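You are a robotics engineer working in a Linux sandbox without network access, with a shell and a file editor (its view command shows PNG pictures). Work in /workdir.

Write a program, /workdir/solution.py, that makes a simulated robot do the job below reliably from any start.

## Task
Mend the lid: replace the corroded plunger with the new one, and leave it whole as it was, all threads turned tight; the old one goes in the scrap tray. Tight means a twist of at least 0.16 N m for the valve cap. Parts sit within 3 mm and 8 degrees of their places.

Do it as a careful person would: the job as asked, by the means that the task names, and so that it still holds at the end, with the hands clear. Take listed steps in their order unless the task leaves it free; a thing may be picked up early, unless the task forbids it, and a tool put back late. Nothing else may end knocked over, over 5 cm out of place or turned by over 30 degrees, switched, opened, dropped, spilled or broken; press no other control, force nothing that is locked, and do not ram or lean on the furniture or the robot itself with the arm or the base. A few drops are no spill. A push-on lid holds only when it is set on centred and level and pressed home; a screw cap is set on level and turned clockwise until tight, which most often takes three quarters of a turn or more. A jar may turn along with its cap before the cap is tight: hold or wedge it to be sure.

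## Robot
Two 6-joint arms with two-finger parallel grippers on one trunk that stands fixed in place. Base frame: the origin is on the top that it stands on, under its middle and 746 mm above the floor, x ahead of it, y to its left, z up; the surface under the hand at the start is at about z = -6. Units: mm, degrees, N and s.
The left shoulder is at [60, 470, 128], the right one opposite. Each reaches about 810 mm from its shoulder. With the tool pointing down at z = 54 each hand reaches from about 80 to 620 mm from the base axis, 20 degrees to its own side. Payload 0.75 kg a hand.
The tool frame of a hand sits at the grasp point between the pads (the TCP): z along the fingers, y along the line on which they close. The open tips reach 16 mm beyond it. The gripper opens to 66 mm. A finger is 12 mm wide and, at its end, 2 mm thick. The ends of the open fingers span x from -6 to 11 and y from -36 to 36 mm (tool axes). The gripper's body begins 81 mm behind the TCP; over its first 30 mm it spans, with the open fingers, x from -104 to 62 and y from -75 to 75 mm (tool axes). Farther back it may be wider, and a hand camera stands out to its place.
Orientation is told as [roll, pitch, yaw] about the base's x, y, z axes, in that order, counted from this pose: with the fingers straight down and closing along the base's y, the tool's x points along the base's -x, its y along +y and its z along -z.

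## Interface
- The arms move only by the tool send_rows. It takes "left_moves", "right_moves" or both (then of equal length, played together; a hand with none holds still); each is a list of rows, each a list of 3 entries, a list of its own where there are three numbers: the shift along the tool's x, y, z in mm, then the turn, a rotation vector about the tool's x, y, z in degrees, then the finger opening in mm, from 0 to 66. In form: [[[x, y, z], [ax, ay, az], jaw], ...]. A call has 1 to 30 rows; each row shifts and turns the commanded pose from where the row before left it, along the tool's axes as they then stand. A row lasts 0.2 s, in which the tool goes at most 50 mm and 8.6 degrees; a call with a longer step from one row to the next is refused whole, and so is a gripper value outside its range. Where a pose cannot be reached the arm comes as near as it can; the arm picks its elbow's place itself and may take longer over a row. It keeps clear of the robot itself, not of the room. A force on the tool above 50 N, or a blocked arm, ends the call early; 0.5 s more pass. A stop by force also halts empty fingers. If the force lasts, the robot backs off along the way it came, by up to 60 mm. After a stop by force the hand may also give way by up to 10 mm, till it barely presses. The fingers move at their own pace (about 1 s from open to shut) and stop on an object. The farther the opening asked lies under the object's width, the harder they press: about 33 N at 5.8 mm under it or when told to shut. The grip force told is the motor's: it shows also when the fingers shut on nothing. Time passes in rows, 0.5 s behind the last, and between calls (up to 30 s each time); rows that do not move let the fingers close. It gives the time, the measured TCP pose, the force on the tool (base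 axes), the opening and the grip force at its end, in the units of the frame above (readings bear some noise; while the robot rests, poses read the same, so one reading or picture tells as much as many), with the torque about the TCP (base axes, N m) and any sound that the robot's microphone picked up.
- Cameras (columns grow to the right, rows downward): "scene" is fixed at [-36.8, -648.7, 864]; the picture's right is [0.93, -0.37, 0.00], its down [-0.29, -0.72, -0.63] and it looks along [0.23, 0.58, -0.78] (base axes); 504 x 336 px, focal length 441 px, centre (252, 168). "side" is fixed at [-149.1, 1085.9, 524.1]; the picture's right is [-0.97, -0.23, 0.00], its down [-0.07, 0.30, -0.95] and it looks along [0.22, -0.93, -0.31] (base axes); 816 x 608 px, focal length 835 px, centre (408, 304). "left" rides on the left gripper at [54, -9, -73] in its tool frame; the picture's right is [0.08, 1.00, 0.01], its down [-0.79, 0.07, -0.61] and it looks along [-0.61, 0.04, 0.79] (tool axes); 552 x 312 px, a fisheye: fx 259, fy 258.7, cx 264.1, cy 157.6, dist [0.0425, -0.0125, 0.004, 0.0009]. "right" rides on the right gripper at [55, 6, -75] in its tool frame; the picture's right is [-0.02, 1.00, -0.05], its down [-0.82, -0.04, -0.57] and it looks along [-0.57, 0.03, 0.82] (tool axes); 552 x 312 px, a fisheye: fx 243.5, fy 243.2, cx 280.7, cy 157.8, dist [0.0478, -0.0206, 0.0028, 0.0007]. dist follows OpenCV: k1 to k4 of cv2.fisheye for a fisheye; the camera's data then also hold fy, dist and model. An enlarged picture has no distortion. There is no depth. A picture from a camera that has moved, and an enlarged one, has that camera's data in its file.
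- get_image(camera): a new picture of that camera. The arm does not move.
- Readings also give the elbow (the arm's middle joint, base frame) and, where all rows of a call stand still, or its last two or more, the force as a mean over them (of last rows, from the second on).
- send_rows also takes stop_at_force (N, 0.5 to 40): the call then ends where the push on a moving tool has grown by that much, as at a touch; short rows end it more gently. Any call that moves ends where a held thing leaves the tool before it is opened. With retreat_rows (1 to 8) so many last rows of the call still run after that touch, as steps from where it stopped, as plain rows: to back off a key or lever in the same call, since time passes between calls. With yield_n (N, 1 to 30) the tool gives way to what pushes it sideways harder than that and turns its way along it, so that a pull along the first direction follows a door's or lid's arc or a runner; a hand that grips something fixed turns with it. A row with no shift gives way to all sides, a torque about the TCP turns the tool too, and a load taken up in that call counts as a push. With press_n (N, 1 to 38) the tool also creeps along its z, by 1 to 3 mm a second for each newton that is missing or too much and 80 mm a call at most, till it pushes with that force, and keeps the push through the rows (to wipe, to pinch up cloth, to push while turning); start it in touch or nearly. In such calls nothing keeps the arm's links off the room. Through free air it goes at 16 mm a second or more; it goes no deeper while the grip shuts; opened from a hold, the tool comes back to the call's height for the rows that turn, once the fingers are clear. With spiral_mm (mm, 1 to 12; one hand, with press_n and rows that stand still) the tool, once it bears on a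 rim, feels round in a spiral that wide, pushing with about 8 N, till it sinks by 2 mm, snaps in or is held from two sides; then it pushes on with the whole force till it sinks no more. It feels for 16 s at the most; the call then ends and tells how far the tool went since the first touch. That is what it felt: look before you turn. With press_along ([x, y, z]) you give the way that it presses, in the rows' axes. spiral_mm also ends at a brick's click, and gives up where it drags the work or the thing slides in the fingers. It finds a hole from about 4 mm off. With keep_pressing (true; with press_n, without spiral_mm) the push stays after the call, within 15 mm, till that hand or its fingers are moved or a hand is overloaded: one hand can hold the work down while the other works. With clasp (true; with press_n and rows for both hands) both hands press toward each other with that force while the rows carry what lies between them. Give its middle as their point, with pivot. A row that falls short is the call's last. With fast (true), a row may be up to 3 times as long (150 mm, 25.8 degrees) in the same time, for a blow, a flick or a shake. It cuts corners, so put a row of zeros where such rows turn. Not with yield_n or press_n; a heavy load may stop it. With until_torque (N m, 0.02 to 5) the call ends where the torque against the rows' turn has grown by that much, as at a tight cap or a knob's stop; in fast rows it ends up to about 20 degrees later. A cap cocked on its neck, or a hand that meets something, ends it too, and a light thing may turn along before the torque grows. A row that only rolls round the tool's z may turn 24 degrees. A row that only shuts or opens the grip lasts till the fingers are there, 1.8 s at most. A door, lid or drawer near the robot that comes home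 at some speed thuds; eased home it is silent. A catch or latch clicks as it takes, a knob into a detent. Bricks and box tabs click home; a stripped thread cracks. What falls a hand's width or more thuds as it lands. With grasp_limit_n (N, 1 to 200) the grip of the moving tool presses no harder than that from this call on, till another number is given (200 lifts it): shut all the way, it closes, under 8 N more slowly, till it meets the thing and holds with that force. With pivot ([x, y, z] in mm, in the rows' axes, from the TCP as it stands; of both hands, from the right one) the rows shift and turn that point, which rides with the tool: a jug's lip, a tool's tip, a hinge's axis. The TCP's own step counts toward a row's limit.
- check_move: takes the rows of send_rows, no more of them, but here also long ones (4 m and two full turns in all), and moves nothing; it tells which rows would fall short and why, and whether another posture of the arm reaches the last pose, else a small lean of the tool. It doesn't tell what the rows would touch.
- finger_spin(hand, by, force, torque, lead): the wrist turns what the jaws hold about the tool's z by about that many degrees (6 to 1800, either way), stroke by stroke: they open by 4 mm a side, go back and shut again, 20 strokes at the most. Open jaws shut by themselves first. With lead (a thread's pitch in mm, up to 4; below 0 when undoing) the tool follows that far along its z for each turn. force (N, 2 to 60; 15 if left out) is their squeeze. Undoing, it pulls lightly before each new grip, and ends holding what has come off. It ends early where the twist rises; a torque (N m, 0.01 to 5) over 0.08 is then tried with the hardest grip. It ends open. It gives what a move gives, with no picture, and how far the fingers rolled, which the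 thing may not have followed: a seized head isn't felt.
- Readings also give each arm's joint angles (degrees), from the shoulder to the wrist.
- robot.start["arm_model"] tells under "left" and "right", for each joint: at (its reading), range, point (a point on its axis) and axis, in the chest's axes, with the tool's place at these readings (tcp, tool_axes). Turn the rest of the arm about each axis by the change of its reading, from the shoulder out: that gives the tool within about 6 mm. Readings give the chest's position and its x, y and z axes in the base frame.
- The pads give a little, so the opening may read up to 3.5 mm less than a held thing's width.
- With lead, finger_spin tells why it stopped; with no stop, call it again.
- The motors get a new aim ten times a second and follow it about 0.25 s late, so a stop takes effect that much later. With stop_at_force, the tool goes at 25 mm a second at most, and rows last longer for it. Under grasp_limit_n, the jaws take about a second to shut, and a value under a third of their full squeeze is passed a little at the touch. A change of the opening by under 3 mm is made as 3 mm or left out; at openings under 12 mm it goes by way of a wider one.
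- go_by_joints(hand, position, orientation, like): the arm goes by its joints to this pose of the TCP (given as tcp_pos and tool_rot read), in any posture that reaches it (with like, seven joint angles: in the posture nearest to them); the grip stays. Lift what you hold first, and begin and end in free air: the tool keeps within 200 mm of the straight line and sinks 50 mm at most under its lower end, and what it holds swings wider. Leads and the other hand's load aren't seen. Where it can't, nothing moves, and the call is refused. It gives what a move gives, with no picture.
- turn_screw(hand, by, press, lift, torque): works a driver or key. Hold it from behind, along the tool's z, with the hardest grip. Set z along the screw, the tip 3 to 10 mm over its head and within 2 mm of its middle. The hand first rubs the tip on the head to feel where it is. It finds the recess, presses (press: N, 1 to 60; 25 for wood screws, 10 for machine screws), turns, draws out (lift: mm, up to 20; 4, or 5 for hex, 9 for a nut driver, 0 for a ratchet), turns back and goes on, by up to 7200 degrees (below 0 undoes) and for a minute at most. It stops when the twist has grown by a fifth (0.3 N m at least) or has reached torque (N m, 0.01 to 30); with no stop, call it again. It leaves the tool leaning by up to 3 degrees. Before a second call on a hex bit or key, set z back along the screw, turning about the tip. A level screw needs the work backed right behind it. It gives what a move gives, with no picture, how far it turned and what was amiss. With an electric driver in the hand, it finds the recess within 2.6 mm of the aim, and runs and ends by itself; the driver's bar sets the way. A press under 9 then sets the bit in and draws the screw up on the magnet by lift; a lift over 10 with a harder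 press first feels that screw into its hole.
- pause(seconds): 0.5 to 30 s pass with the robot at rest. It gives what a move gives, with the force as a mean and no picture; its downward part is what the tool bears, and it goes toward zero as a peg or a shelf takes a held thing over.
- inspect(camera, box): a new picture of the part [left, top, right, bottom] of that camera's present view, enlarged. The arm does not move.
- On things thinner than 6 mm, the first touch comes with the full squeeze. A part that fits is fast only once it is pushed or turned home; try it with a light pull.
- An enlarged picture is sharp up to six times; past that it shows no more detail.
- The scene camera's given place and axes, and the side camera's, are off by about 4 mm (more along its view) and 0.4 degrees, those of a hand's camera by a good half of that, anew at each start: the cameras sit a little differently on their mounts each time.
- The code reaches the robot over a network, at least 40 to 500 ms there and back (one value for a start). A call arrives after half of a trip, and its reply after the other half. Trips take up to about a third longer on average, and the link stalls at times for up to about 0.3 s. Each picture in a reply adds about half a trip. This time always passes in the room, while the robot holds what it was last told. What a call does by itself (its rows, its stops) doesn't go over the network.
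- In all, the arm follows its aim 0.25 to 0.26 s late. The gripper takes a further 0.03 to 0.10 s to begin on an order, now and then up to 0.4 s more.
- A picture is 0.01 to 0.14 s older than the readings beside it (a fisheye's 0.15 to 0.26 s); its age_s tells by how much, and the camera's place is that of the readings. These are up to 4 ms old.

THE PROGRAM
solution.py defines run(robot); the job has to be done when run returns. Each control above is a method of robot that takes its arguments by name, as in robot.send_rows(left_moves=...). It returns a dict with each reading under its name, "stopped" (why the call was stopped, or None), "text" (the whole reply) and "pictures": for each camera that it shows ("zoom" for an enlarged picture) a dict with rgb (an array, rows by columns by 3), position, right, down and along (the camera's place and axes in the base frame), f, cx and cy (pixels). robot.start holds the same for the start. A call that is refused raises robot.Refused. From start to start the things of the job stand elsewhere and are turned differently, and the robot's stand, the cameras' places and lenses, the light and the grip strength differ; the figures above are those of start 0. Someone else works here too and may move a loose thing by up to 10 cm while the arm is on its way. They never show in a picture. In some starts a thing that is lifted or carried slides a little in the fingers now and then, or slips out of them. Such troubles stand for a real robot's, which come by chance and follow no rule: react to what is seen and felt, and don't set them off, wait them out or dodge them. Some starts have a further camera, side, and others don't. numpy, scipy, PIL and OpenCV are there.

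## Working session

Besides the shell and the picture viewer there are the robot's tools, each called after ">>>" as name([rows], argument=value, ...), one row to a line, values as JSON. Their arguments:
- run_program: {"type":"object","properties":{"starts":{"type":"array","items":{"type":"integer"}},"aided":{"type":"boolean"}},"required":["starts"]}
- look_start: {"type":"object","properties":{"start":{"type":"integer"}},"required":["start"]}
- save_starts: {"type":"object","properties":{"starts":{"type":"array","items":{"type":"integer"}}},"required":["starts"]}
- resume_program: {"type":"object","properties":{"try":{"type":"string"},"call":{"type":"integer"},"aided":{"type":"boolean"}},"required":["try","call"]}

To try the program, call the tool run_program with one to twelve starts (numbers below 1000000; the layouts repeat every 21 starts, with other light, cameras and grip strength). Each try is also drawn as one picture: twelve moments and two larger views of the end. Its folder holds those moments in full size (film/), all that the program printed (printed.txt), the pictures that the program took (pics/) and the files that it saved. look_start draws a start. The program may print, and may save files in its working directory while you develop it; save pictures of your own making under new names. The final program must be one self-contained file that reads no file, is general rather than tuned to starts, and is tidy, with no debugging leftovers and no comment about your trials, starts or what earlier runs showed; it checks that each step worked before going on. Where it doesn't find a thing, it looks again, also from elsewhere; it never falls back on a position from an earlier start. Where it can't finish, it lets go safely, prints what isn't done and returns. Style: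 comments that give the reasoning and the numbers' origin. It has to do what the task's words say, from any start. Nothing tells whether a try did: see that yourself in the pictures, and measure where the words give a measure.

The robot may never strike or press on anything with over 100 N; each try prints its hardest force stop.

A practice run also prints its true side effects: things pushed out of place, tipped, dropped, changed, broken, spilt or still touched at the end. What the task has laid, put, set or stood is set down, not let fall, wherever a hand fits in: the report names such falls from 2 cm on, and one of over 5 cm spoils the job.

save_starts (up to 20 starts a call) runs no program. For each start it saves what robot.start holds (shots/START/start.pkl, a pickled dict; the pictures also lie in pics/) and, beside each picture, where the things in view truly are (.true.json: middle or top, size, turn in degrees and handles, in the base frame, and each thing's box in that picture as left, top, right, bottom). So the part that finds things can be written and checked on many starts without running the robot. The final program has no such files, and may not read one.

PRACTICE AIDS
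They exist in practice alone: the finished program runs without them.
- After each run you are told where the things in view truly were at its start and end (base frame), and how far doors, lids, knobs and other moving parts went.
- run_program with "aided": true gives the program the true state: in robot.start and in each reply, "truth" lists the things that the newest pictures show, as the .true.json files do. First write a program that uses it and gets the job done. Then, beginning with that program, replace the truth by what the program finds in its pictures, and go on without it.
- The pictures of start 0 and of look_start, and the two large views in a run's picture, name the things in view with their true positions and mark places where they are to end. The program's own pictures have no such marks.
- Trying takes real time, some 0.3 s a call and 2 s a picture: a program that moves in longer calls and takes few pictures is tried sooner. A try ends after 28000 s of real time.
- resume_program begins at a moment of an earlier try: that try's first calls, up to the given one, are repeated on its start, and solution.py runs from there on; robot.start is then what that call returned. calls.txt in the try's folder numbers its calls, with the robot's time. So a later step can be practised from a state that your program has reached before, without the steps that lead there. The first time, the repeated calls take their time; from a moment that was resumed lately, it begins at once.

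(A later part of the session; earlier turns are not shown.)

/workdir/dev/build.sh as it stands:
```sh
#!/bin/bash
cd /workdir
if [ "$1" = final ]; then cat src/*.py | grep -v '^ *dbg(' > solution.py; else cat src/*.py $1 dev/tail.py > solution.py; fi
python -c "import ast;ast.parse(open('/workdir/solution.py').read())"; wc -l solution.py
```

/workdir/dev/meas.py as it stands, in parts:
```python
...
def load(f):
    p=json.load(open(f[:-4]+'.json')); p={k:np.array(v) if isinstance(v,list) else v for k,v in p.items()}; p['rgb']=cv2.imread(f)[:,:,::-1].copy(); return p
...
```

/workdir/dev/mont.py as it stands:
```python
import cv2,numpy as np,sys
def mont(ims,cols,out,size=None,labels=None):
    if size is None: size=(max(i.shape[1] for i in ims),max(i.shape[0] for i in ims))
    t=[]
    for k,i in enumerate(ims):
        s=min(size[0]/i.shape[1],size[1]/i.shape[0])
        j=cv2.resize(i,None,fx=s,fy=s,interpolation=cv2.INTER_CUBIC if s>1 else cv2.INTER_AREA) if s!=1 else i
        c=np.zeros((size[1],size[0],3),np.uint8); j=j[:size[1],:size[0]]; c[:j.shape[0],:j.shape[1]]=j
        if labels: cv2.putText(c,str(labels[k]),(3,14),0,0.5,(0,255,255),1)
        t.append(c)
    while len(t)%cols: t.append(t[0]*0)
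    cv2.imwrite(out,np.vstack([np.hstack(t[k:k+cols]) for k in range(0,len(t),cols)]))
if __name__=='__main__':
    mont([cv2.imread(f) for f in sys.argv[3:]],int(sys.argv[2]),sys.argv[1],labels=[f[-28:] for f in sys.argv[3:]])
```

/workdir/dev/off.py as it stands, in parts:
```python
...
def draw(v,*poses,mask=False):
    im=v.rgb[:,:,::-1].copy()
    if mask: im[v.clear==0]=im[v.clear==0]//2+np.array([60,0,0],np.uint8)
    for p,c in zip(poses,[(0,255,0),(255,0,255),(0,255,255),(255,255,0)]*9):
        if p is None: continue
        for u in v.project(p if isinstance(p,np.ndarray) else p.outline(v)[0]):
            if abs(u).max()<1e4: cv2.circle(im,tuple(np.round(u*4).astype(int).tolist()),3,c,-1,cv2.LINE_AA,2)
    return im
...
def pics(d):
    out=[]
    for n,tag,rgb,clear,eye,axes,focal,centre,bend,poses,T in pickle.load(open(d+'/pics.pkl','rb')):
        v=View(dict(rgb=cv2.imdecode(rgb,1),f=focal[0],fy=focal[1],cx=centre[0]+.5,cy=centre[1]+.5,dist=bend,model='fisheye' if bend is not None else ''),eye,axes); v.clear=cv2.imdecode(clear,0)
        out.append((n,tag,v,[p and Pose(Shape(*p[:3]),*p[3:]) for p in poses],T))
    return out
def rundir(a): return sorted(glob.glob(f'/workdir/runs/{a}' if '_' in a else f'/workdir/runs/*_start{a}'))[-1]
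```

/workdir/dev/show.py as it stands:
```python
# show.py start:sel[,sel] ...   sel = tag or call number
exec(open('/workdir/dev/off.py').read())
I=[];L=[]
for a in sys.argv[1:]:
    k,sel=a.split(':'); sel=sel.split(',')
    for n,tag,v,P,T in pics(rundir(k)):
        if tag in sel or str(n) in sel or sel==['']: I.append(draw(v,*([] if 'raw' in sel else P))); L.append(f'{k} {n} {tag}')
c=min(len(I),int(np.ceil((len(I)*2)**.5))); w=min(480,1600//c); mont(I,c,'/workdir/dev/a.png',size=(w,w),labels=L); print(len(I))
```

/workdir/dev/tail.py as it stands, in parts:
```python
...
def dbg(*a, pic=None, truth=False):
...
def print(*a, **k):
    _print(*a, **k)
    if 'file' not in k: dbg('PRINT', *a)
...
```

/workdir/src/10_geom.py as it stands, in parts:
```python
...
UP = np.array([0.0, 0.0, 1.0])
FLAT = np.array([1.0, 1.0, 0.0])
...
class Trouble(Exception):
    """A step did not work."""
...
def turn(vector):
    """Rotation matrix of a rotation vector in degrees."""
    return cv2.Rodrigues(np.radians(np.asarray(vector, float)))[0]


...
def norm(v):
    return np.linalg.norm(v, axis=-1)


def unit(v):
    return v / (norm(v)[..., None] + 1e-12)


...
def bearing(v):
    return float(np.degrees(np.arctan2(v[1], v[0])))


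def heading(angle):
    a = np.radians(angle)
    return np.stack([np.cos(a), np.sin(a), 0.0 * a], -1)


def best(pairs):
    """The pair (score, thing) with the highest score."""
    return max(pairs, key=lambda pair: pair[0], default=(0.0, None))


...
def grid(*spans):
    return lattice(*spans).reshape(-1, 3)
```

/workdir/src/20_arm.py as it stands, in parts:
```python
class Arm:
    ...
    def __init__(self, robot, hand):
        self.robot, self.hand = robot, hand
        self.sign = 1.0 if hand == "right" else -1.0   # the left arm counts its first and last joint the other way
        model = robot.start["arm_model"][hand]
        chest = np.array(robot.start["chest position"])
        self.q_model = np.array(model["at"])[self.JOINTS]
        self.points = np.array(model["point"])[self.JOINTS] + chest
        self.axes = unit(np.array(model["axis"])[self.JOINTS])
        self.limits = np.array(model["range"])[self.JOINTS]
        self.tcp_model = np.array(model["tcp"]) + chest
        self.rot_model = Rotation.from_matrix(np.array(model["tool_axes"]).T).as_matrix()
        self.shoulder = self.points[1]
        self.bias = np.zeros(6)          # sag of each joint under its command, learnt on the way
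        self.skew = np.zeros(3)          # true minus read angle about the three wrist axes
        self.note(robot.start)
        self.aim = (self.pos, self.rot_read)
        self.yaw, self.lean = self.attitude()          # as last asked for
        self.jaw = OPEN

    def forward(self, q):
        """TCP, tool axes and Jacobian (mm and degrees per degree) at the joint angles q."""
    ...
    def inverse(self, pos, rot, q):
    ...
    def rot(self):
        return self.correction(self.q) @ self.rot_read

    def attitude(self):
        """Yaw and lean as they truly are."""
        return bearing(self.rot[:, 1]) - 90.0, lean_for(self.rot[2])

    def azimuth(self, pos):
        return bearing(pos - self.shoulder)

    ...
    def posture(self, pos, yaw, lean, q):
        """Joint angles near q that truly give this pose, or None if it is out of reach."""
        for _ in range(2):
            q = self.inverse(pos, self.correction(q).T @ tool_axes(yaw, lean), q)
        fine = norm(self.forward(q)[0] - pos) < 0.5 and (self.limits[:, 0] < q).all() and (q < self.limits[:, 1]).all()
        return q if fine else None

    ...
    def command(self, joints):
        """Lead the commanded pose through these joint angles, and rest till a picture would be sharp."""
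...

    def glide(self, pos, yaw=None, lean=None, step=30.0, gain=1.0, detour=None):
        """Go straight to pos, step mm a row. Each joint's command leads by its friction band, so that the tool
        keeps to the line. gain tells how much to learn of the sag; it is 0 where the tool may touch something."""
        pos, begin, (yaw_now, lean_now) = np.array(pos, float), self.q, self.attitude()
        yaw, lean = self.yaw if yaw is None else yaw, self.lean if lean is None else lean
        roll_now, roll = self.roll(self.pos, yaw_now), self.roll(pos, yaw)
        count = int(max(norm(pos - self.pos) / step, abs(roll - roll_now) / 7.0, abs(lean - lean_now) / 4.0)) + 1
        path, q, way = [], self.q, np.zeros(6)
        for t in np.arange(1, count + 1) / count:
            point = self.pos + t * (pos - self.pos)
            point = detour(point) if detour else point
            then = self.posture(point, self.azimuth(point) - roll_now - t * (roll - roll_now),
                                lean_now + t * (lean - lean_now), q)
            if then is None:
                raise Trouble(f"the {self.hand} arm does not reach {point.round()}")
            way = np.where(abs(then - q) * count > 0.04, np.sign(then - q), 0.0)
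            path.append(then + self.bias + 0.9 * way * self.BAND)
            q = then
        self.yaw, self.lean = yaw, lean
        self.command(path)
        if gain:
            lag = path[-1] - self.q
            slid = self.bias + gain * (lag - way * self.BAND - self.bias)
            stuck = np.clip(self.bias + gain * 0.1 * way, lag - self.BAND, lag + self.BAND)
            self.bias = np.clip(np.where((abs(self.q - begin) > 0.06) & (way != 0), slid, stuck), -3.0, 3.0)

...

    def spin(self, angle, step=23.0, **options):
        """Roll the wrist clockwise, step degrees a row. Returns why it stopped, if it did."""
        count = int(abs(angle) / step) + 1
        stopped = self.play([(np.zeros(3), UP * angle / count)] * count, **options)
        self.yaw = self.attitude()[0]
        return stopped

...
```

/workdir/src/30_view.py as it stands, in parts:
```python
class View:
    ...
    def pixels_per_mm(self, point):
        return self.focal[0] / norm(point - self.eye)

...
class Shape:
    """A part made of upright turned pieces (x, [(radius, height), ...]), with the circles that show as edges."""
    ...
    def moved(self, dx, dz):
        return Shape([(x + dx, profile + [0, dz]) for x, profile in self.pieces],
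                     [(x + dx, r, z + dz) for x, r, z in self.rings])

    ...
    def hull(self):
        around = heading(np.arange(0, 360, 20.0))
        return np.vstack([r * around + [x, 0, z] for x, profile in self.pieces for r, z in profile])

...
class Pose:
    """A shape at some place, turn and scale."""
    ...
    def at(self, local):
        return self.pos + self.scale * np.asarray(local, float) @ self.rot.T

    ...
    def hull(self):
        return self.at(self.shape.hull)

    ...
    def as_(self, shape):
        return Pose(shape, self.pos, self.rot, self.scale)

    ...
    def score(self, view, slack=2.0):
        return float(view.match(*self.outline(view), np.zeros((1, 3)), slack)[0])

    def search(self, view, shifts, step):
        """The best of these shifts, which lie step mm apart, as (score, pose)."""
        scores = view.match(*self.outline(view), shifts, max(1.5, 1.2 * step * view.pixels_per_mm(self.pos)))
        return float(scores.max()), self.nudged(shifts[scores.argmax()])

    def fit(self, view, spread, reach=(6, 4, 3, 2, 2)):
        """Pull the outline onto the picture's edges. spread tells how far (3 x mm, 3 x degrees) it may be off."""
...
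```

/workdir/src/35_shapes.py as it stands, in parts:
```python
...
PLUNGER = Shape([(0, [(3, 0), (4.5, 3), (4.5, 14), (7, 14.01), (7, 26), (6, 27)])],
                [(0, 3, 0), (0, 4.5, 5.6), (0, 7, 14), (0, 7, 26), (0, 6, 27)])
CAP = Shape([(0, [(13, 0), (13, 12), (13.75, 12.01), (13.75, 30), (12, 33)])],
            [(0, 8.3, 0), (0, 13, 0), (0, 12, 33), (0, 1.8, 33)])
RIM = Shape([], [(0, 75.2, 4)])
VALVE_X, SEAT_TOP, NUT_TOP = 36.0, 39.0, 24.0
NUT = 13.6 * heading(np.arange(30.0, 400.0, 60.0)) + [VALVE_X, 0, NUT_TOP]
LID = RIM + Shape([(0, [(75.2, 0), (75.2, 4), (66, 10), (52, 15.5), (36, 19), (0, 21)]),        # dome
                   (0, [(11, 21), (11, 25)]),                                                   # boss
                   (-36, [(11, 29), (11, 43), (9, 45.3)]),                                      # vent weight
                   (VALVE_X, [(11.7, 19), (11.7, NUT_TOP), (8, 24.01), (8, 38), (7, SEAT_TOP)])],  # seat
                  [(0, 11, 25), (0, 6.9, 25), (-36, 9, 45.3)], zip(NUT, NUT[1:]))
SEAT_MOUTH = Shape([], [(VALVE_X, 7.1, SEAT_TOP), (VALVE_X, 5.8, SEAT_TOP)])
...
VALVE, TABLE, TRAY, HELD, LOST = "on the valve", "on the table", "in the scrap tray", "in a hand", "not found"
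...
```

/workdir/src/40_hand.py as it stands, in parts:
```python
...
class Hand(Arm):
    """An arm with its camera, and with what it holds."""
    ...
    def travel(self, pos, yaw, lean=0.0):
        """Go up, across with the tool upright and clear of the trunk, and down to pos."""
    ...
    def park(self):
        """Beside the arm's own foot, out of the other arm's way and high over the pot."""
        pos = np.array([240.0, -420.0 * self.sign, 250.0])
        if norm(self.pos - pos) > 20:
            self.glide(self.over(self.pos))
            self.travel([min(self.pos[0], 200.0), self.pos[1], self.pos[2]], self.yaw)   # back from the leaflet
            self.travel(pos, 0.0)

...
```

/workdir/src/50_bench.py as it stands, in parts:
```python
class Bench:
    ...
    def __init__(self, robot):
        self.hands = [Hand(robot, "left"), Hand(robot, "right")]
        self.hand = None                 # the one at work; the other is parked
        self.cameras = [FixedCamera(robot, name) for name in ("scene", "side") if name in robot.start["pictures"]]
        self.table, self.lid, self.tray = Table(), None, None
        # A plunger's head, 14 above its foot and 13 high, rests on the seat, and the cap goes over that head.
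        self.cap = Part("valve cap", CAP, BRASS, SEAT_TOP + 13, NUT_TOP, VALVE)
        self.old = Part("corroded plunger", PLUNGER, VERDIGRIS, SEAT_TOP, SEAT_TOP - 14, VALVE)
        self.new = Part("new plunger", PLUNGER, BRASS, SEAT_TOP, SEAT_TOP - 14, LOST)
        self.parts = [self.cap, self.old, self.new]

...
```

```bash
cd /workdir && cat $(ls -d runs/*_start2 | tail -1)/exp.txt
```

```text
flick 0 / 1 / 3 wiggles
q2    0   0   0   0   1   1  -8  -8  -8  -8  -8  -8   0   1   1   1   1   1  -9  -9  -9  -9  -9  -9   0   0   0   1   2   2  -9 -10  -9  -9  -9  -8
q3    0   0   2   1   0   3  15  14  15  15  14  15   5   2   1  -2   1   1  13  10  14  11  15   7   3   3   3   5   1   0  10  15  13   7  11   5
q5    0  -1  -4  -2  -2  -2  -8  -8  -9  -8  -7  -9  -6  -1  -3   0  -2  -2  -7  -5  -8  -6  -8  -3  -4  -4  -5  -6  -2  -1  -5  -9  -7  -2  -7  -1
 r    0   4   5   0   2  -2 -27 -24 -23 -25 -24 -22   2   0   5   5   2   0 -22 -17 -25 -19 -28 -16   4   4   5   5   0   3 -18 -25 -25 -16 -14 -14
 t    0   1   2  -1   5   4   2   5   1  -0   6   3   4   4   3   1   0   3   7   3   7   2   2   2   3   2   1  -2   3   3  -1   3   6   1   5   0
 z    0   2 -19 -12 -10 -26  -9  -4  -6  -7   3  -4 -26 -17 -18  -4 -20 -21  16  27   9  24   5  46 -21 -24 -24 -33 -24 -20  30   7  16  46  27  45
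Fr   11  12  14  13  13  14  -9 -11 -10  -9 -10 -10  14  -0  14  13  14  14 -12 -13 -12 -14 -11 -16   8   9  14  15  11   9  -8  -7 -11 -11 -13 -15
Fz    2   2   2   1   2   1  -3  -3  -4  -3  -4  -3   2  -1   2   2   2   3  -3  -2  -3  -2  -4  -2  -0  -0   1   2   1   0  -1  -2  -3  -2  -3  -3
x
c2    0  -3  -5  -8 -10 -13 -16 -18 -21 -23 -21 -18 -16 -13 -10  -8  -5  -3   0   3   1   0  -1  -3  -4  -5  -7  -8  -9 -10 -12 -13
c3    0   5   9  14  18  23  27  32  36  40  36  32  27  23  18  14   9   5  -0  -5  -2  -0   2   5   7   9  12  14  16  18  21  23
c5    0  -2  -4  -6  -8 -10 -12 -14 -15 -17 -15 -14 -12 -10  -8  -6  -4  -2   0   2   1   0  -1  -2  -3  -4  -5  -6  -7  -8  -9 -10
q2    0   0   0   0   0  -1  -6  -7 -10 -13 -13 -13 -13 -13 -13 -13 -13 -10  -6  -6  -6  -6  -6  -6  -6  -6  -6  -6  -6  -6  -6  -6
q3    0   1   4   9  14  21  29  30  36  40  41  40  39  33  28  24  23  17  10  10  10  10  10  10  10  12  12  19  19  20  20  26
q5    0  -2  -3  -5  -7 -11 -15 -16 -19 -20 -21 -21 -18 -15 -13 -11 -11  -8  -5  -5  -5  -5  -5  -5  -6  -8  -8 -11 -11 -12 -12 -14
 r    0   3  -3 -17 -27 -41 -52 -56 -67 -77 -78 -78 -80 -69 -60 -47 -47 -34 -17 -16 -16 -16 -16 -16 -13 -18 -18 -30 -30 -32 -32 -46
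 t    0   1   4   2   3  -0   1   1   1   1   0   0   0   2  -0   3   3  -1   1   1   1   1   1   1   0   2   2   2   2   1   1   2
 z    0  -9 -23 -51 -76 -98 -97 -96 -95 -92 -96 -95 -88 -57 -34  -9  -8   7   3   3   3   2   2   2   2  -5  -5 -39 -40 -46 -46 -76
Fr   -2   8  10  13  15  17  18  18  18  17  18   6  -6  -7 -11 -15 -13 -15 -15 -17 -16 -13  -8  -8  -0   8   8  11  13  12  12  15
Fz    0   3   3   2   2   2   1   1   1   1   1  -2  -4  -4  -3  -3  -4  -3  -2  -3  -2  -2  -1  -2   2   4   4   2   2   2   1   1
z
c2    0   0   1   1   1   2   2   2   3   3   3   4   4   4   4   5   5   5   5   5   5   5   6   6
c3    0   2   5   7   9  12  14  16  18  21  23  25  25  26  27  28  28  29  30  30  31  32  32  33
c5    0  -3  -5  -8 -11 -13 -16 -18 -21 -24 -26 -29 -30 -30 -31 -32 -33 -34 -35 -35 -36 -37 -38 -39
q3    0   2   2   7   8  13  13  16  20  21  23  25  25  25  29  29  29  29  29  29  29  29  32  32
q5    0  -2  -3  -8 -10 -14 -15 -20 -23 -24 -27 -29 -29 -29 -33 -33 -33 -34 -35 -35 -37 -37 -39 -39
 r    0  -0   4  -2   1  -4  -1   2  -1   1  -1   3   4   4  -5  -3  -3   0   3   3   8   8   5   5
 t    0   1   1   1   0  -1  -1  -1  -1  -1  -0  -3  -2  -2  -1  -1  -1  -1  -0  -0  -0  -0  -1  -1
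 z    0 -13 -13 -37 -42 -71 -71 -85-105-108-123-127-127-127-152-152-152-152-153-153-153-153-166-166
Fr   16   7  10  13  13  14   9  12  13  12  11   9   8   9  11   7   6  10  10  10   8   8   9   9
Fz    1  -0   1   2   1   2   1   2   2   2   2   2   1   2   2   1   2   2   2   3   3   2   2   2
pitch+wiggle
c2    0   1   2   3   3   4   5   6   7   8   8   9  10  11  12  13  14  15  15  16
c3    0  -1  -3  -4  -6  -7  -9 -10 -12 -13 -15 -16 -18 -19 -21 -22 -24 -25 -27 -29
c5    0   2   3   5   7   8  10  11  13  15  16  18  20  21  23  25  26  28  30  31
q2    0   0   0   0   0   0   0   0   0   1   2   3   7   7   7   7   7   8   9   9
q3    0   2   2   1   1  -1  -3  -3  -3  -5  -7  -9 -14 -14 -14 -14 -14 -17 -19 -19
q5    0   0   0   5   5   9  10  10  10  15  16  16  21  21  21  21  21  27  28  28
 r    0  -1   0 -21 -21 -24 -22 -22 -22 -26 -20 -21 -19 -18 -18 -18 -18 -25 -23 -22
 t    0  -0   0   2   2   1   1   1   1   4  -0  -0   2  -1  -1  -1  -1   0   1   1
 z    0  -7  -7  -7  -7   6  14  14  14  17  19  21  14  14  14  13  14  15  17  17
Fr    6   9   3  -9  -7 -13 -12  -7  -7 -14 -15 -15 -11  -6  -5  -5 -12 -10 -16 -11
Fz    1   1   0  -2  -1  -2  -2   1  -0  -2  -3  -2  -1  -0   0  -0  -1  -1  -2  -2
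```

```bash
cd /workdir && python - <<'EOF'
s=open('src/20_arm.py').read()
a=s.index("    def glide("); b=s.index("    def spin(")
new='''    def glide(self, pos, yaw=None, lean=None, step=30.0, detour=None):
        """Go straight to pos, step mm a row, to within about 3 mm. Each joint's command leads by its friction
        band, so that the tool keeps to the line."""
        pos, begin, (yaw_now, lean_now) = np.array(pos, float), self.q, self.attitude()
        yaw, lean = self.yaw if yaw is None else yaw, self.lean if lean is None else lean
        roll_now, roll = self.roll(self.pos, yaw_now), self.roll(pos, yaw)
        count = int(max(norm(pos - self.pos) / step, abs(roll - roll_now) / 7.0, abs(lean - lean_now) / 4.0)) + 1
        path, q = [], self.q
        for t in np.arange(1, count + 1) / count:
            point = self.pos + t * (pos - self.pos)
            point = detour(point) if detour else point
            then = self.posture(point, self.azimuth(point) - roll_now - t * (roll - roll_now),
                                lean_now + t * (lean - lean_now), q)
            if then is None:
                raise Trouble(f"the {self.hand} arm does not reach {point.round()}")
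            self.lead = 0.9 * self.BAND * np.where(abs(then - q) * count > 0.04, np.sign(then - q), 0.0)
            path.append(then + self.bias + self.lead)
            q = then
        self.yaw, self.lean = yaw, lean
        self.command(path)
        slid = (self.q - begin) * np.sign(self.lead) > 0.5
        self.bias = np.where(slid, np.clip(self.bias + 0.7 * (q - self.q), -3.0, 3.0), self.bias)

    def shift(self, by):
        self.command([self.inverse(self.aim[0] + by, self.aim[1], self.q)])

    def nudge(self, pos, drop):
        """Sink by about drop, and steer towards the plumb line through pos.

        The robot follows small turns only in jumps of half a degree, so this is a pure shift. And the elbow
        must not turn back through its friction band: it bends as the tool sinks, and two to three times as
        fast as the tool comes in towards the shoulder."""
        out = heading(self.azimuth(pos))
        across = self.forward(self.q)[2][:3, 0]   # mm per degree of the first joint
        reach, swing = np.clip((pos - self.pos) @ out, -drop / 2, drop / 3), (pos - self.pos) @ unit(across)
        lead = 0.9 * self.BAND[0] * np.sign(swing) if abs(swing) > 0.4 else self.lead[0]
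        self.shift(reach * out - (drop + 1.5 * min(reach, 0.0)) * UP
                   + swing * unit(across) * (swing * lead > 0) + 0.85 * (lead - self.lead[0]) * across)
        self.lead[0] = lead

    def settle(self, pos, yaw=None, lean=None, within=0.8):
        """Come down onto pos from 12 mm above it, which leaves room to steer out what a glide is off."""
        for _ in range(3):
            self.glide(pos + 12.0 * UP + heading(self.azimuth(pos)), yaw, lean, step=10.0)
            for _ in range(10):
                if self.pos[2] > pos[2] + 1.0:
                    self.nudge(pos, np.clip(self.pos[2] - pos[2], 1.5, 3.5))
            dbg('settle', self.pos - pos)
            if norm((self.pos - pos) * FLAT) < within:
                break
            within += 0.2

    def lower(self, pos):
        """Sink to pos. Returns True as soon as something holds the tool up: 5 mm of command, which in free air
        bring it down by 2 mm at least, then only make so soft an arm bear down with 2 or 3 N."""
        heights = [np.inf, self.pos[2]]
        while self.pos[2] > pos[2]:
            self.nudge(pos, 2.5)
            heights.append(self.pos[2])
            if heights[-3] - heights[-1] < 1.0:
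                self.shift(4.0 * UP)
                return True
        return False

'''
s=s[:a]+new+s[b:]
s=s.replace("""        self.skew = np.zeros(3) """,
"""        self.lead = np.zeros(6)          # how far each joint's command is put ahead for its friction
        self.skew = np.zeros(3) """)
open('src/20_arm.py','w').write(s)
EOF
cat > dev/e15.py <<'EOF'
def run(robot):
    H=[Hand(robot,'left'),Hand(robot,'right')]; f=open('exp.txt','w'); rng=np.random.default_rng(int(robot.start['left_tcp_pos'][0]*10))
    for a,b in (H,H[::-1]):
        b.park()
        for i in range(4):
            p=np.array([rng.uniform(150,250),a.sign*rng.uniform(-130,60),120.]); yaw=a.azimuth(p)+rng.uniform(-90,90)
            a.travel(p+30*UP,yaw); n=robot.n; r=heading(a.azimuth(p)); t=np.cross(UP,r)
            a.settle(p); m=robot.n; hit=a.lower(p-12*UP)
            E=np.array([o[a.hand+'_tcp_pos'] for _,_,o in robot.log[n:]])-p
            print(a.hand[0],round(norm((p-a.shoulder)*FLAT)),'HIT' if hit else '',' '.join('%.0f,%.0f,%.0f'%(e@r*10,e@t*10,e[2])+(' |' if k==m-n-1 else '') for k,e in enumerate(E)),file=f)
EOF
dev/build.sh dev/e15.py
```

```text
1543 solution.py
```

>>> run_program(starts=[2,3,5], aided=true)

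```text
start 2: the program ran to its end; ended at 165 s after 125 calls; force stops 0; side effects: none; picture: runs/025_start2/film.png
truly, at the start (base frame, mm): aluminium cooker lid middle [190.0, 63.0, 14.0], turned -97.0 degrees; vent weight middle [195.0, 99.0, 30.0], turned -97.0 degrees; new plunger middle [223.0, 215.0, 7.0], turned -101.0 degrees; valve cap middle [186.0, 26.0, 37.0], turned 116.0 degrees; scrap top [67.0, -163.0, -3.0], turned -103.0 degrees; lid leaflet middle [438.0, 39.0, 135.0], turned -110.0 degrees; scrap tray middle [67.0, -163.0, 4.0], turned -103.0 degrees; lidless cooker pot middle [376.0, -412.0, 77.0], turned -80.0 degrees
truly, at the end (base frame, mm): aluminium cooker lid middle [190.0, 63.0, 14.0], turned -97.0 degrees; vent weight middle [195.0, 99.0, 30.0], turned -97.0 degrees; new plunger middle [223.0, 215.0, 7.0], turned -101.0 degrees; valve cap middle [186.0, 26.0, 37.0], turned 116.0 degrees; corroded plunger middle [186.0, 26.0, 34.0], turned -97.0 degrees; scrap top [67.0, -163.0, -3.0], turned -103.0 degrees; lid leaflet middle [438.0, 39.0, 135.0], turned -110.0 degrees; scrap tray middle [67.0, -163.0, 4.0], turned -103.0 degrees

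start 3: the program ran to its end; ended at 188 s after 146 calls; force stops 0; side effects: none; picture: runs/025_start3/film.png
truly, at the start (base frame, mm): aluminium cooker lid middle [145.0, -26.0, 12.0], turned -73.0 degrees; vent weight middle [135.0, 6.0, 26.0], turned -73.0 degrees; new plunger middle [91.0, 174.0, 6.0], turned -53.0 degrees; valve cap middle [155.0, -58.0, 32.0], turned -73.0 degrees; scrap top [167.0, -206.0, -2.0], turned -85.0 degrees; lid leaflet middle [426.0, 29.0, 129.0], turned -76.0 degrees; lidless cooker pot middle [475.0, -450.0, 75.0], turned -24.0 degrees; scrap tray middle [167.0, -206.0, 5.0], turned -85.0 degrees
truly, at the end (base frame, mm): aluminium cooker lid middle [145.0, -26.0, 12.0], turned -73.0 degrees; vent weight middle [135.0, 6.0, 26.0], turned -73.0 degrees; new plunger middle [91.0, 174.0, 6.0], turned -53.0 degrees; valve cap middle [155.0, -58.0, 32.0], turned -73.0 degrees; scrap top [167.0, -206.0, -2.0], turned -85.0 degrees; scrap tray middle [167.0, -206.0, 5.0], turned -85.0 degrees; lid leaflet middle [426.0, 29.0, 129.0], turned -76.0 degrees; lidless cooker pot middle [475.0, -450.0, 75.0], turned -24.0 degrees

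start 5: the program ran to its end; ended at 182 s after 130 calls; force stops 0; side effects: none; picture: runs/025_start5/film.png
truly, at the start (base frame, mm): aluminium cooker lid middle [185.0, -20.0, 20.0], turned -52.0 degrees; vent weight middle [162.0, 11.0, 37.0], turned -52.0 degrees; new plunger middle [37.0, 203.0, 13.0], turned 3.0 degrees; valve cap middle [209.0, -51.0, 45.0], turned -123.0 degrees; scrap top [137.0, -199.0, 3.0], turned -92.0 degrees; lid leaflet middle [447.0, -33.0, 126.0], turned -100.0 degrees; scrap tray middle [137.0, -199.0, 10.0], turned -92.0 degrees; lidless cooker pot middle [454.0, -377.0, 72.0], turned -69.0 degrees
truly, at the end (base frame, mm): aluminium cooker lid middle [185.0, -20.0, 20.0], turned -52.0 degrees; vent weight middle [162.0, 11.0, 37.0], turned -52.0 degrees; new plunger middle [37.0, 203.0, 13.0], turned 3.0 degrees; valve cap middle [209.0, -51.0, 45.0], turned -123.0 degrees; scrap top [137.0, -199.0, 3.0], turned -92.0 degrees; lid leaflet middle [447.0, -33.0, 126.0], turned -100.0 degrees; scrap tray middle [137.0, -199.0, 10.0], turned -92.0 degrees; lidless cooker pot middle [454.0, -377.0, 72.0], turned -69.0 degrees
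```

```bash
cd /workdir && for k in 2 3 5; do cat $(ls -d runs/*_start$k | tail -1)/exp.txt; done
```

```text
l 364  0,31,11 -8,3,7 2,0,4 6,-1,0 | 5,-2,-1 -0,-2,-3 -5,1,-5 2,0,-7 -0,-3,-9 -3,-0,-12
l 537  11,24,7 0,5,2 3,3,1 | -1,2,-3 -4,-10,-6 2,-7,-7 -0,-3,-10 -8,2,-14
l 518  12,33,14 -1,16,10 -0,-4,6 7,-2,4 -4,-2,1 | -2,1,-1 0,1,-2 -3,4,-6 -0,2,-8 9,2,-10 -5,4,-13
l 480  12,35,16 -2,-4,12 7,-4,10 -10,0,6 7,-1,4 -1,7,1 -4,7,-0 -5,38,11 6,4,11 23,3,11 15,5,8 -12,-1,6 -1,-6,6 6,-7,4 0,-3,2 -5,-2,-1 | -1,4,-2 4,8,-3 3,7,-4 -2,8,-6 4,-1,-7 1,-1,-9 -1,-9,-11 1,-9,-12
r 509  13,4,11 -7,3,7 4,2,6 2,3,3 1,-5,1 | 0,-6,-2 3,-5,-4 -6,2,-7 -1,1,-9 3,2,-12 -2,10,-14
r 409  3,-14,13 2,0,10 -3,1,8 13,3,4 -6,3,0 | -3,6,-0 7,6,-2 -5,4,-5 8,1,-6 -6,-2,-9 -0,-2,-10 1,-7,-12
r 433  28,-4,13 11,-0,10 -5,-1,7 0,-2,5 5,2,3 4,2,1 1,3,0 | -3,1,-2 -4,2,-5 6,-0,-8 -0,2,-9 -5,1,-11 3,1,-14
r 542 HIT 18,-5,13 -1,1,7 -4,1,3 8,-1,2 -3,1,-2 | -7,1,-5 -1,2,-5 11,-1,-5 -5,0,-5
l 443  20,11,14 -3,-4,10 -3,3,9 4,4,6 1,4,4 -5,3,1 | 1,-2,-2 7,-3,-4 3,-3,-6 -4,-2,-8 4,-9,-10 -8,-3,-13
l 422  -7,13,12 4,-2,8 4,-3,5 -3,-5,2 -1,-3,0 | 1,2,-2 -1,2,-4 5,3,-6 -1,3,-8 -6,4,-11 -2,2,-12
l 470  10,19,14 16,0,11 -0,2,9 5,-5,6 5,-5,4 -8,1,1 2,1,0 | 4,5,-2 -9,2,-5 2,1,-6 -0,-5,-8 1,-3,-11 -1,3,-14
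l 444  17,19,15 -1,-1,11 8,1,10 0,-0,7 -9,-5,4 -2,-6,0 | 3,-3,-2 -2,6,-4 4,5,-7 -1,-8,-9 -0,-1,-11 8,-3,-14
r 452  7,4,11 -4,-6,7 6,-7,5 3,-6,2 -11,-0,-1 -18,-3,7 -8,-2,7 9,2,7 24,1,7 10,3,4 3,-0,2 1,0,1 | -1,1,-2 -5,2,-3 6,1,-3 5,4,-5 2,1,-6 -6,3,-8 -1,3,-9 9,2,-10 -6,1,-13
r 430  28,-4,15 6,-4,11 -0,-3,9 0,-4,7 -1,-4,3 6,-3,2 -8,2,-1 -3,-6,10 14,-2,10 21,1,10 -2,-2,8 4,1,6 2,2,4 -4,2,2 0,2,1 -3,-1,0 | 7,1,-0 5,1,-1 -8,2,-4 -3,2,-4 9,1,-6 2,1,-7 2,1,-8 -4,2,-10 -5,2,-13
r 522  15,-17,15 -1,-15,10 6,2,8 -1,4,4 -4,3,0 | 2,5,0 4,5,-2 5,-1,-4 -1,-3,-6 -9,-4,-10 -1,-4,-11 6,-5,-12 -2,-2,-15
r 381  4,-5,13 3,-4,10 -6,-6,7 10,-2,3 2,-3,1 | 2,0,-0 -12,0,-3 -6,0,-5 2,0,-8 10,-0,-9 -2,9,-11 -2,7,-12
l 416  9,22,13 0,-16,10 4,4,7 3,5,4 -3,-6,1 -1,3,-1 | 3,5,-2 0,-7,-4 7,3,-7 -2,2,-9 -1,-0,-12 -0,3,-14
l 396  10,8,11 -1,6,9 0,-4,6 5,2,3 -1,-2,0 | 1,2,-2 -5,4,-5 4,4,-8 -2,-6,-10 2,-4,-11 -3,7,-14
l 381  26,0,14 15,4,12 -0,-2,9 -2,-3,7 6,-4,5 -4,-7,2 -6,-6,-0 -9,3,10 3,5,10 30,6,10 23,-0,8 7,-1,6 5,-3,4 -2,-2,2 -3,-3,1 | 0,-10,0 -3,-3,-2 3,5,-3 1,-4,-4 5,-1,-5 -3,-2,-7 1,-1,-10 2,-1,-12
l 453  33,7,14 14,9,11 5,-3,8 -2,0,5 -4,-9,3 -2,-1,1 | 5,-3,0 2,8,-2 4,-0,-3 -3,2,-6 4,-3,-8 -1,-5,-10 -1,4,-13
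r 546  -5,-2,3 1,0,0 | 2,-1,-2 2,-2,-4 -2,-9,-8 -1,-8,-10 2,-0,-12 -1,-1,-14
r 470  -2,-17,13 3,-7,9 3,-2,5 6,-2,3 -4,-2,0 | -0,-1,-2 4,11,-5 -7,11,-7 0,-9,-9 2,-5,-11 5,-8,-14
r 485  18,-3,14 4,-0,10 -1,-2,8 -1,-1,5 4,-3,2 2,-3,1 0,-2,-0 | -4,-1,-3 3,-4,-6 2,-1,-7 -2,-4,-10 2,-1,-12
r 505  18,-16,14 1,0,9 1,8,7 -12,8,4 4,-3,1 | 13,-10,-1 -4,-8,-5 1,-7,-5 -0,12,-7 -0,4,-9 1,5,-11 3,-6,-12 2,-7,-14
```

```bash
cd /workdir && python - <<'EOF'
s=open('src/20_arm.py').read()
s=s.replace("np.clip((pos - self.pos) @ out, -drop / 2, drop / 3)","np.clip(0.7 * (pos - self.pos) @ out, -drop / 2, drop / 3)")
a=s.index("    def lower("); b=s.index("    def spin(")
s=s[:a]+'''    def lower(self, pos):
        """Sink to pos. Returns True if something holds the tool up: 6 mm of command, which in free air
        bring it down by 2 mm at least, then only make so soft an arm bear down with about 3 N."""
        heights = [np.inf, np.inf, self.pos[2]]
        while self.pos[2] > pos[2]:
            self.nudge((pos + self.pos) / 2 if heights[-2] - heights[-1] > 0.5 else self.pos, 2.0)
            heights.append(self.pos[2])
            if heights[-4] - heights[-1] < 1.0:
                self.shift(5.0 * UP)
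                return True
        return False

'''+s[b:]
open('src/20_arm.py','w').write(s)
EOF
grep -c ' lid ' runs/020_start2/dbg.txt; grep ' lid ' runs/020_start2/dbg.txt | cut -c1-130 | head -24; python dev/show.py 020_start2:$(grep ' lid ' runs/020_start2/dbg.txt | cut -d' ' -f1 | sed -n '1p;2p;3p;4p;6p;9p;14p;16p' | tr '\n' ',')x
```

```text
53
31 40s lid 0.73 [187.9  65.8  -3.1] valve [169.7  33.7  37. ] yaw -119.7 [ 0.1 -0. ] 
36 45s lid 0.75 [187.9  66.2  -3.2] valve [184.1  29.5  36.9] yaw -95.9 [0.1 0.1] 
45 58s lid 0.6 [188.3  65.9  -3. ] valve [184.9  29.1  37. ] yaw -95.4 [ 0.1 -0.1] 
50 71s lid 0.65 [188.9  65.   -2.9] valve [171.2  32.5  37.1] yaw -118.7 [ 0.2 -0.2] 
58 89s lid 0.69 [187.7  66.6  -3.1] valve [184.   29.8  36.9] yaw -95.6 [-0.1  0. ] 
62 100s lid 0.8 [187.7  65.2  -3. ] valve [183.6  28.5  37. ] yaw -96.4 [ 0.1 -0. ] 
65 104s lid 0.78 [187.8  65.4  -3. ] valve [184.3  28.5  37. ] yaw -95.6 [ 0.1 -0.1] 
72 114s lid 0.48 [186.8  65.3  -2.9] valve [199.7  30.5  37. ] yaw -69.7 [ 0.1 -0.1] 
77 122s lid 0.83 [186.3  64.9  -3.1] valve [182.6  28.2  37. ] yaw -96.0 [0.2 0. ] 
80 125s lid 0.74 [186.4  65.6  -3.1] valve [180.1  29.1  37. ] yaw -99.9 [ 0.1 -0.1] 
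86 134s lid 0.6 [185.1  64.5  -3.1] valve [193.1  28.3  36.9] yaw -77.6 [ 0.1 -0.1] 
91 142s lid 0.82 [184.6  64.5  -3.1] valve [180.5  27.8  36.9] yaw -96.5 [0.1 0. ]   T: L[187,62,14] y-98 t0 C[182,25,39] y62 t0
97 148s lid 0.77 [184.6  64.8  -2.9] valve [180.6  28.   37.1] yaw -96.4 [ 0.1 -0.1] 
106 161s lid 0.66 [184.7  64.2  -3.1] valve [180.   27.5  36.9] yaw -97.3 [ 0.1 -0.1] 
114 184s lid 0.77 [183.2  68.4  -3. ] valve [179.2  31.7  37.1] yaw -96.4 [0.1 0. ]   T: C[181,29,40] y3 t0 O[181,29,34] y-98 t0
117 187s lid 0.78 [183.5  68.3  -3. ] valve [179.3  31.6  37.1] yaw -96.6 [0.2 0. ] 
133 222s lid 0.15 [142.9  48.1  -6.4] valve [158.7  14.6  33.6] yaw -65.6 [0.7 0.3]   T: L[139,51,14] y-23 t0 C[173,36,41] y-71 t0
133 222s PRINT Trying again: the lid is not where it was 
142 239s lid 0.7 [136.7  52.5  -3.2] valve [171.1  38.4  36.6] yaw -22.4 [0.4 0. ] 
147 244s lid 0.69 [137.1  53.   -3.3] valve [171.6  38.8  36.5] yaw -22.5 [ 0.5 -0. ] 
156 257s lid 0.6 [136.9  52.4  -4. ] valve [170.8  38.1  36.3] yaw -22.9 [-0.3  0.1] 
161 270s lid 0.62 [137.   55.   -3.2] valve [171.1  40.8  36.8] yaw -22.6 [0.1 0.1]   T: C[172,38,41] y-145 t0
173 293s lid 0.64 [136.2  55.1  -3.3] valve [170.4  41.1  36.8] yaw -22.3 [-0.1  0. ] 
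189 327s lid 0.7 [128.2  60.5  -3.3] valve [163.   47.7  36.7] yaw -20.1 [ 0.1 -0.1]   T: L[131,59,14] y-21 t0 C[165,45,41] y72 t0
11
```

View /workdir/dev/a.png

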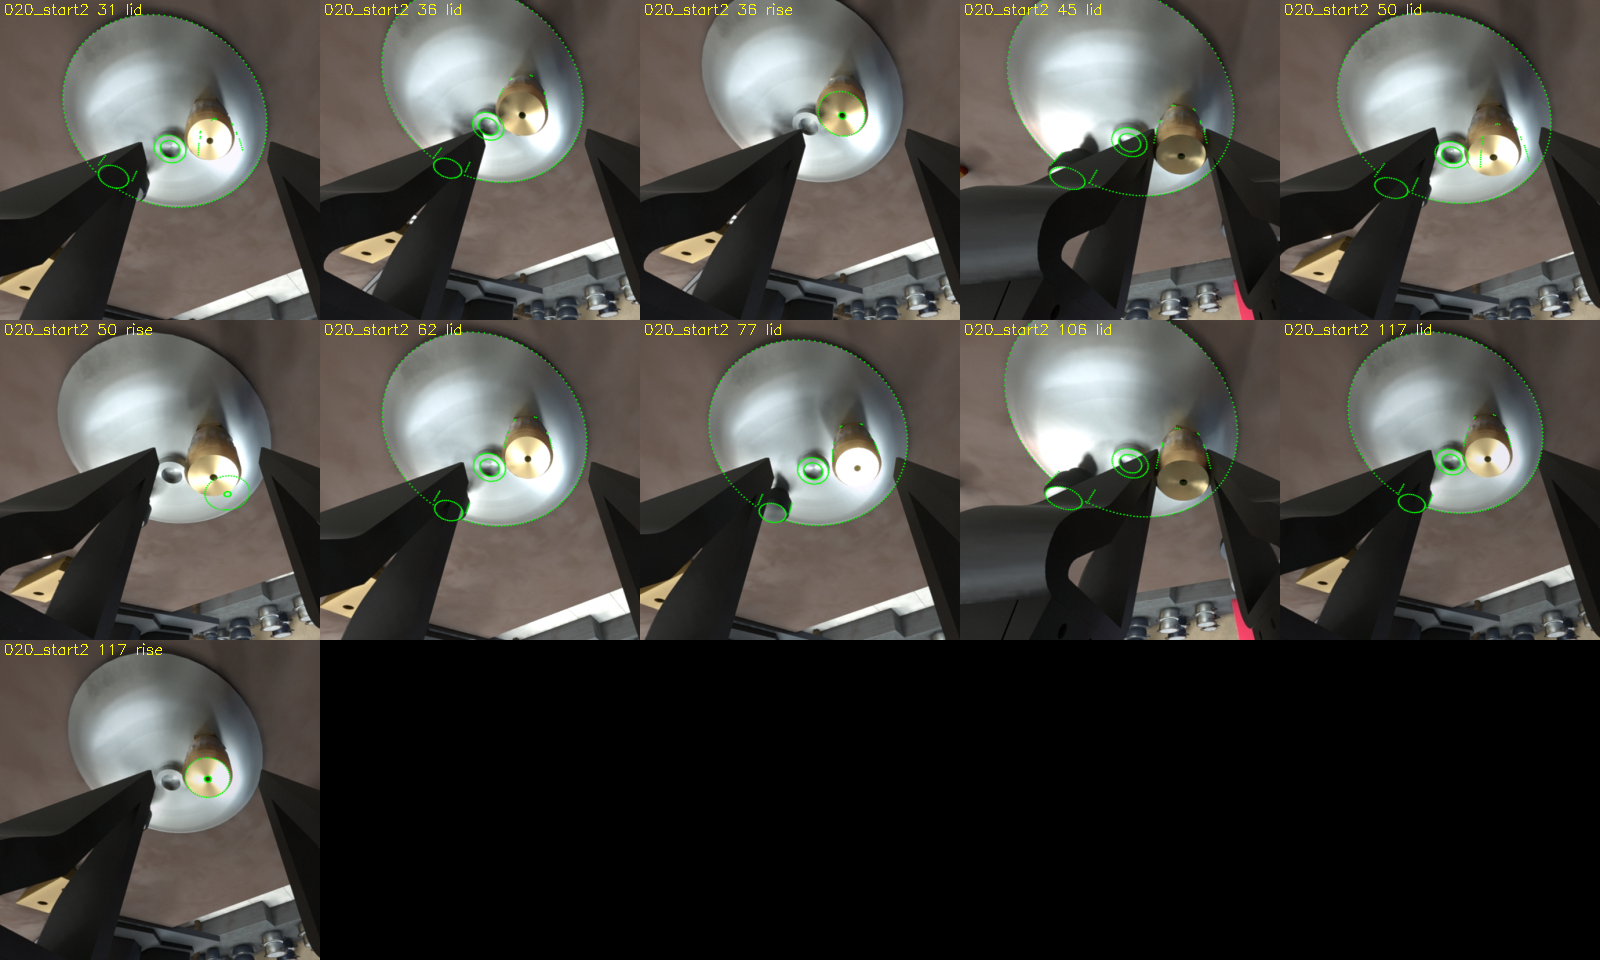

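```bash
cd /workdir && python - <<'EOF'
import json,glob,numpy as np
np.set_printoptions(precision=2,suppress=True)
R=[]
for d in glob.glob('shots/*'):
    T={}
    for f in glob.glob(d+'/**/*.true.json',recursive=True):
        j=json.load(open(f)); 
        for t in (j if isinstance(j,list) else j.get('things',[])): T[t['name']]=t
    try: L,C,N,V=T['aluminium cooker lid'],T['valve cap'],T['new plunger'],T['vent weight']
    except KeyError: continue
    s=max(L['size'][:2])/150; z0=L['centre'][2]-L['size'][2]/2
    R.append([s,L['size'][2]/s,C['size'][2]/s,(C['centre'][2]-z0)/s,N['size'][2]/s,(N['centre'][2]-z0)/s,np.hypot(*(np.array(C['centre'])-L['centre'])[:2])/s,(V['centre'][2]+V['size'][2]/2-z0)/s])
R=np.array(R); print(len(R),'s, lid h, cap h, cap mid, pl h, pl mid, valve x, vent top'); print(R.mean(0)); print(R.std(0)); print(L); print(C)
EOF
```

```text
39 s, lid h, cap h, cap mid, pl h, pl mid, valve x, vent top
[ 1.   39.94 33.08 42.06 26.93 13.68 36.25 45.95]
[0.05 0.25 0.26 0.68 0.27 0.71 0.32 0.46]
{'name': 'aluminium cooker lid', 'centre': [172.0, 63.0, 20.0], 'size': [153.0, 153.0, 41.0], 'yaw': -80.0, 'tilt': 0, 'foot_top_z': [0.0, 41.0], 'box': [13, -110, 149, 3]}
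{'name': 'valve cap', 'centre': [179.0, 27.0, 43.0], 'size': [29.0, 29.0, 34.0], 'yaw': -172.0, 'tilt': 0, 'foot_top_z': [27.0, 60.0], 'box': [46, -74, 56, -66]}
```

```bash
cd /workdir && python - <<'EOF'
s=open('src/35_shapes.py').read()
s=s.replace("VALVE_X, SEAT_TOP, NUT_TOP = 36.0, 39.0, 24.0","VALVE_X, SEAT_TOP, NUT_TOP = 36.0, 40.0, 25.0")
s=s.replace("(8, 24.01), (8, 38), (7, SEAT_TOP)","(8, 25.01), (8, 39), (7, SEAT_TOP)").replace("45.3","45.8")
open('src/35_shapes.py','w').write(s)
s=open('src/50_bench.py').read()
s=s.replace("SEAT_TOP + 13, NUT_TOP, VALVE","SEAT_TOP + 13, NUT_TOP + 0.5, VALVE")
open('src/50_bench.py','w').write(s)
EOF
cat > dev/w1.py <<'EOF'
exec(open('/workdir/dev/off.py').read())
P=[p for p in pics(rundir('020_start2')) if p[1]=='lid']
def top(shape): 
    h=shape.hull[:,2].max(); return Shape(shape.pieces,[r for r in shape.rings if r[2]>h-.5])
HUB=RIM+Shape([],[(0,11,25),(0,6.9,25)])
I=[];L=[]
for n,tag,v,(p,),T in P:
    t0=time.time(); k=len(p.shape.pieces); kind='-' if k==4 else 'C' if p.shape.pieces[4][1][0,0]>10 else 'P'
    shapes={'-':[(0,LID+SEAT_MOUTH)],'P':[(0,LID+top(PLUNGER).moved(36,26))],'C':[(r,LID+top(CAP).moved(36,25.5+r)) for r in (0,1,2,3,4)]}[kind]
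    y0=T['aluminium cooker lid']['yaw']
    rim=Pose(RIM,p.pos+[9,-14,0],np.eye(3),p.scale).search(v,grid((40,2),(40,2),(0,1)),2.0)[1].fit(v,[3,3,3,.3,.3,0],(8,6,4,3,2))
    out=[]
    for r,sh in shapes:
        f=Shape(sh.pieces,sh.rings[3:],sh.lines)
        sc,q=best((q.score(v,2*v.pixels_per_mm(rim.pos)),q) for q in (Pose(f,rim.pos,rim.rot@turn((y0+1.3+y)*UP),rim.scale) for y in range(-45,46,3)))
        q=q.as_(sh).fit(v,[3,3,3,.3,.3,3],(5,3,2,2)); out.append((q.as_(f).score(v),(q,r)))
    sc,(q,r)=best(out)
    print(n,kind,'%.2f %.2f'%(q.as_(RIM).score(v),sc),r,'yaw %.0f/%.0f'%(bearing(q.rot[:,0]),y0),q.at([36,0,40]).round(1),np.array([o[0] for o in out]) if kind=='C' else '')
    I.append(draw(v,q)); L.append(f'{n}')
print(time.time()-t0)
sel=[25,26,28,30,32,33,35,37,42,50]
mont([I[i] for i in sel],5,'/workdir/dev/a.png',size=(320,320),labels=[L[i] for i in sel])
EOF
python dev/w1.py
```

```text
31 C 0.96 0.83 0 yaw -96/-97 [184.1  29.   38. ] [0.83 0.82 0.79 0.7  0.67]
36 C 0.97 0.78 1 yaw -96/-97 [184.2  29.2  37.7] [0.77 0.78 0.72 0.65 0.52]
45 C 0.95 0.14 3 yaw -105/-97 [179.1  30.1  37.9] [0.11 0.13 0.13 0.14 0.1 ]
50 C 0.96 0.84 1 yaw -96/-97 [185.   28.2  38.2] [0.75 0.84 0.83 0.71 0.53]
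58 P 0.89 0.37 0 yaw -96/-97 [183.9  29.8  37.9] 
62 C 0.98 0.78 2 yaw -95/-97 [184.4  28.3  37.9] [0.75 0.78 0.78 0.77 0.7 ]
65 C 0.98 0.83 1 yaw -96/-97 [184.3  28.6  38.2] [0.79 0.83 0.79 0.73 0.6 ]
72 C 0.97 0.13 0 yaw -110/-97 [174.4  30.5  38.1] [0.13 0.11 0.11 0.13 0.12]
77 C 0.94 0.77 2 yaw -96/-97 [182.8  28.   37.8] [0.73 0.76 0.77 0.74 0.64]
80 C 0.98 0.80 2 yaw -96/-97 [182.8  28.5  37.9] [0.75 0.78 0.8  0.73 0.64]
86 C 0.95 0.49 2 yaw -96/-98 [181.5  27.5  37.7] [0.43 0.49 0.49 0.26 0.17]
91 C 0.92 0.80 2 yaw -96/-98 [180.7  27.6  37.7] [0.74 0.77 0.8  0.78 0.66]
97 C 0.98 0.83 1 yaw -97/-98 [180.5  28.1  38.2] [0.82 0.83 0.81 0.78 0.59]
106 C 0.95 0.50 1 yaw -97/-98 [180.5  27.4  38. ] [0.47 0.5  0.49 0.27 0.18]
114 C 0.98 0.77 2 yaw -96/-98 [179.1  31.7  38.2] [0.61 0.7  0.77 0.77 0.72]
117 C 0.98 0.83 2 yaw -97/-98 [179.3  31.6  38.2] [0.65 0.76 0.83 0.81 0.73]
133 C 0.91 0.66 4 yaw -22/-23 [171.5  38.8  37.6] [0.32 0.52 0.59 0.61 0.66]
142 C 0.88 0.67 4 yaw -22/-23 [171.1  38.6  37.8] [0.42 0.52 0.6  0.64 0.67]
147 C 0.90 0.61 3 yaw -22/-23 [171.4  39.2  38.2] [0.26 0.5  0.58 0.61 0.61]
156 C 0.80 0.74 3 yaw -23/-24 [170.8  38.6  37.1] [0.52 0.55 0.66 0.74 0.73]
161 C 0.76 0.61 4 yaw -23/-23 [171.2  40.7  38.5] [0.23 0.22 0.23 0.53 0.61]
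173 C 0.84 0.60 4 yaw -23/-23 [170.5  40.7  38.2] [0.26 0.26 0.27 0.57 0.6 ]
189 C 0.90 0.62 3 yaw -20/-21 [163.   47.9  38.3] [0.31 0.47 0.55 0.62 0.61]
193 C 0.90 0.61 4 yaw -20/-21 [163.7  47.9  37.8] [0.27 0.37 0.5  0.57 0.61]
208 C 0.71 0.31 0 yaw -21/-21 [163.4  49.3  37.8] [0.31 0.3  0.29 0.26 0.23]
271 P 0.90 0.66 0 yaw -20/-20 [168.   48.2  31.2] 
274 P 0.90 0.59 0 yaw -20/-20 [167.8  48.3  31.3] 
285 P 0.88 0.53 0 yaw -20/-20 [167.4  48.4  31.5] 
340 - 0.76 0.76 0 yaw -19/-21 [163.2  49.9  37.2] 
344 - 0.74 0.74 0 yaw -20/-21 [163.4  49.7  37.7] 
366 - 0.76 0.72 0 yaw -20/-21 [163.3  49.9  37.2] 
386 P 0.90 0.55 0 yaw -20/-21 [163.9  48.3  38.1] 
416 P 0.87 0.71 0 yaw -21/-21 [167.6  46.3  30.9] 
425 P 0.87 0.66 0 yaw -21/-21 [167.7  46.5  31.2] 
446 P 0.88 0.62 0 yaw -21/-21 [167.9  46.4  31.5] 
465 P 0.86 0.61 0 yaw -21/-21 [167.7  46.4  31.4] 
488 P 0.87 0.63 0 yaw -21/-21 [167.8  46.8  31.3] 
559 P 0.81 0.86 0 yaw -21/-21 [168.2  46.4  30.4] 
568 P 0.87 0.64 0 yaw -21/-21 [167.6  46.5  31.4] 
585 P 0.87 0.58 0 yaw -21/-21 [167.9  46.6  31.4] 
604 P 0.89 0.60 0 yaw -21/-21 [167.8  46.7  31.4] 
621 P 0.88 0.65 0 yaw -21/-21 [167.6  46.7  31.4] 
650 C 0.90 0.72 4 yaw -21/-21 [169.9  46.3  31.4] [0.38 0.41 0.62 0.67 0.72]
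654 C 0.98 0.81 4 yaw -21/-21 [169.5  46.7  31.9] [0.49 0.57 0.66 0.77 0.81]
659 C 0.98 0.84 4 yaw -20/-21 [169.8  46.5  31.6] [0.49 0.58 0.66 0.75 0.84]
679 C 0.78 0.63 4 yaw -61/-61 [175.   46.6  31.7] [0.24 0.25 0.23 0.36 0.63]
689 C 0.98 0.70 4 yaw -61/-61 [175.1  48.8  31.7] [0.48 0.52 0.57 0.66 0.7 ]
698 C 0.96 0.72 4 yaw -61/-61 [175.   48.9  31.7] [0.44 0.52 0.62 0.69 0.72]
716 C 0.81 0.90 4 yaw -118/-119 [183.4  58.5  32. ] [0.37 0.38 0.57 0.77 0.9 ]
0.4257500171661377Traceback (most recent call last):
  File "/workdir/dev/w1.py", line 22, in <module>
    mont([I[i] for i in sel],5,'/workdir/dev/a.png',size=(320,320),labels=[L[i] for i in sel])
          ~^^^
IndexError: list index out of range
```

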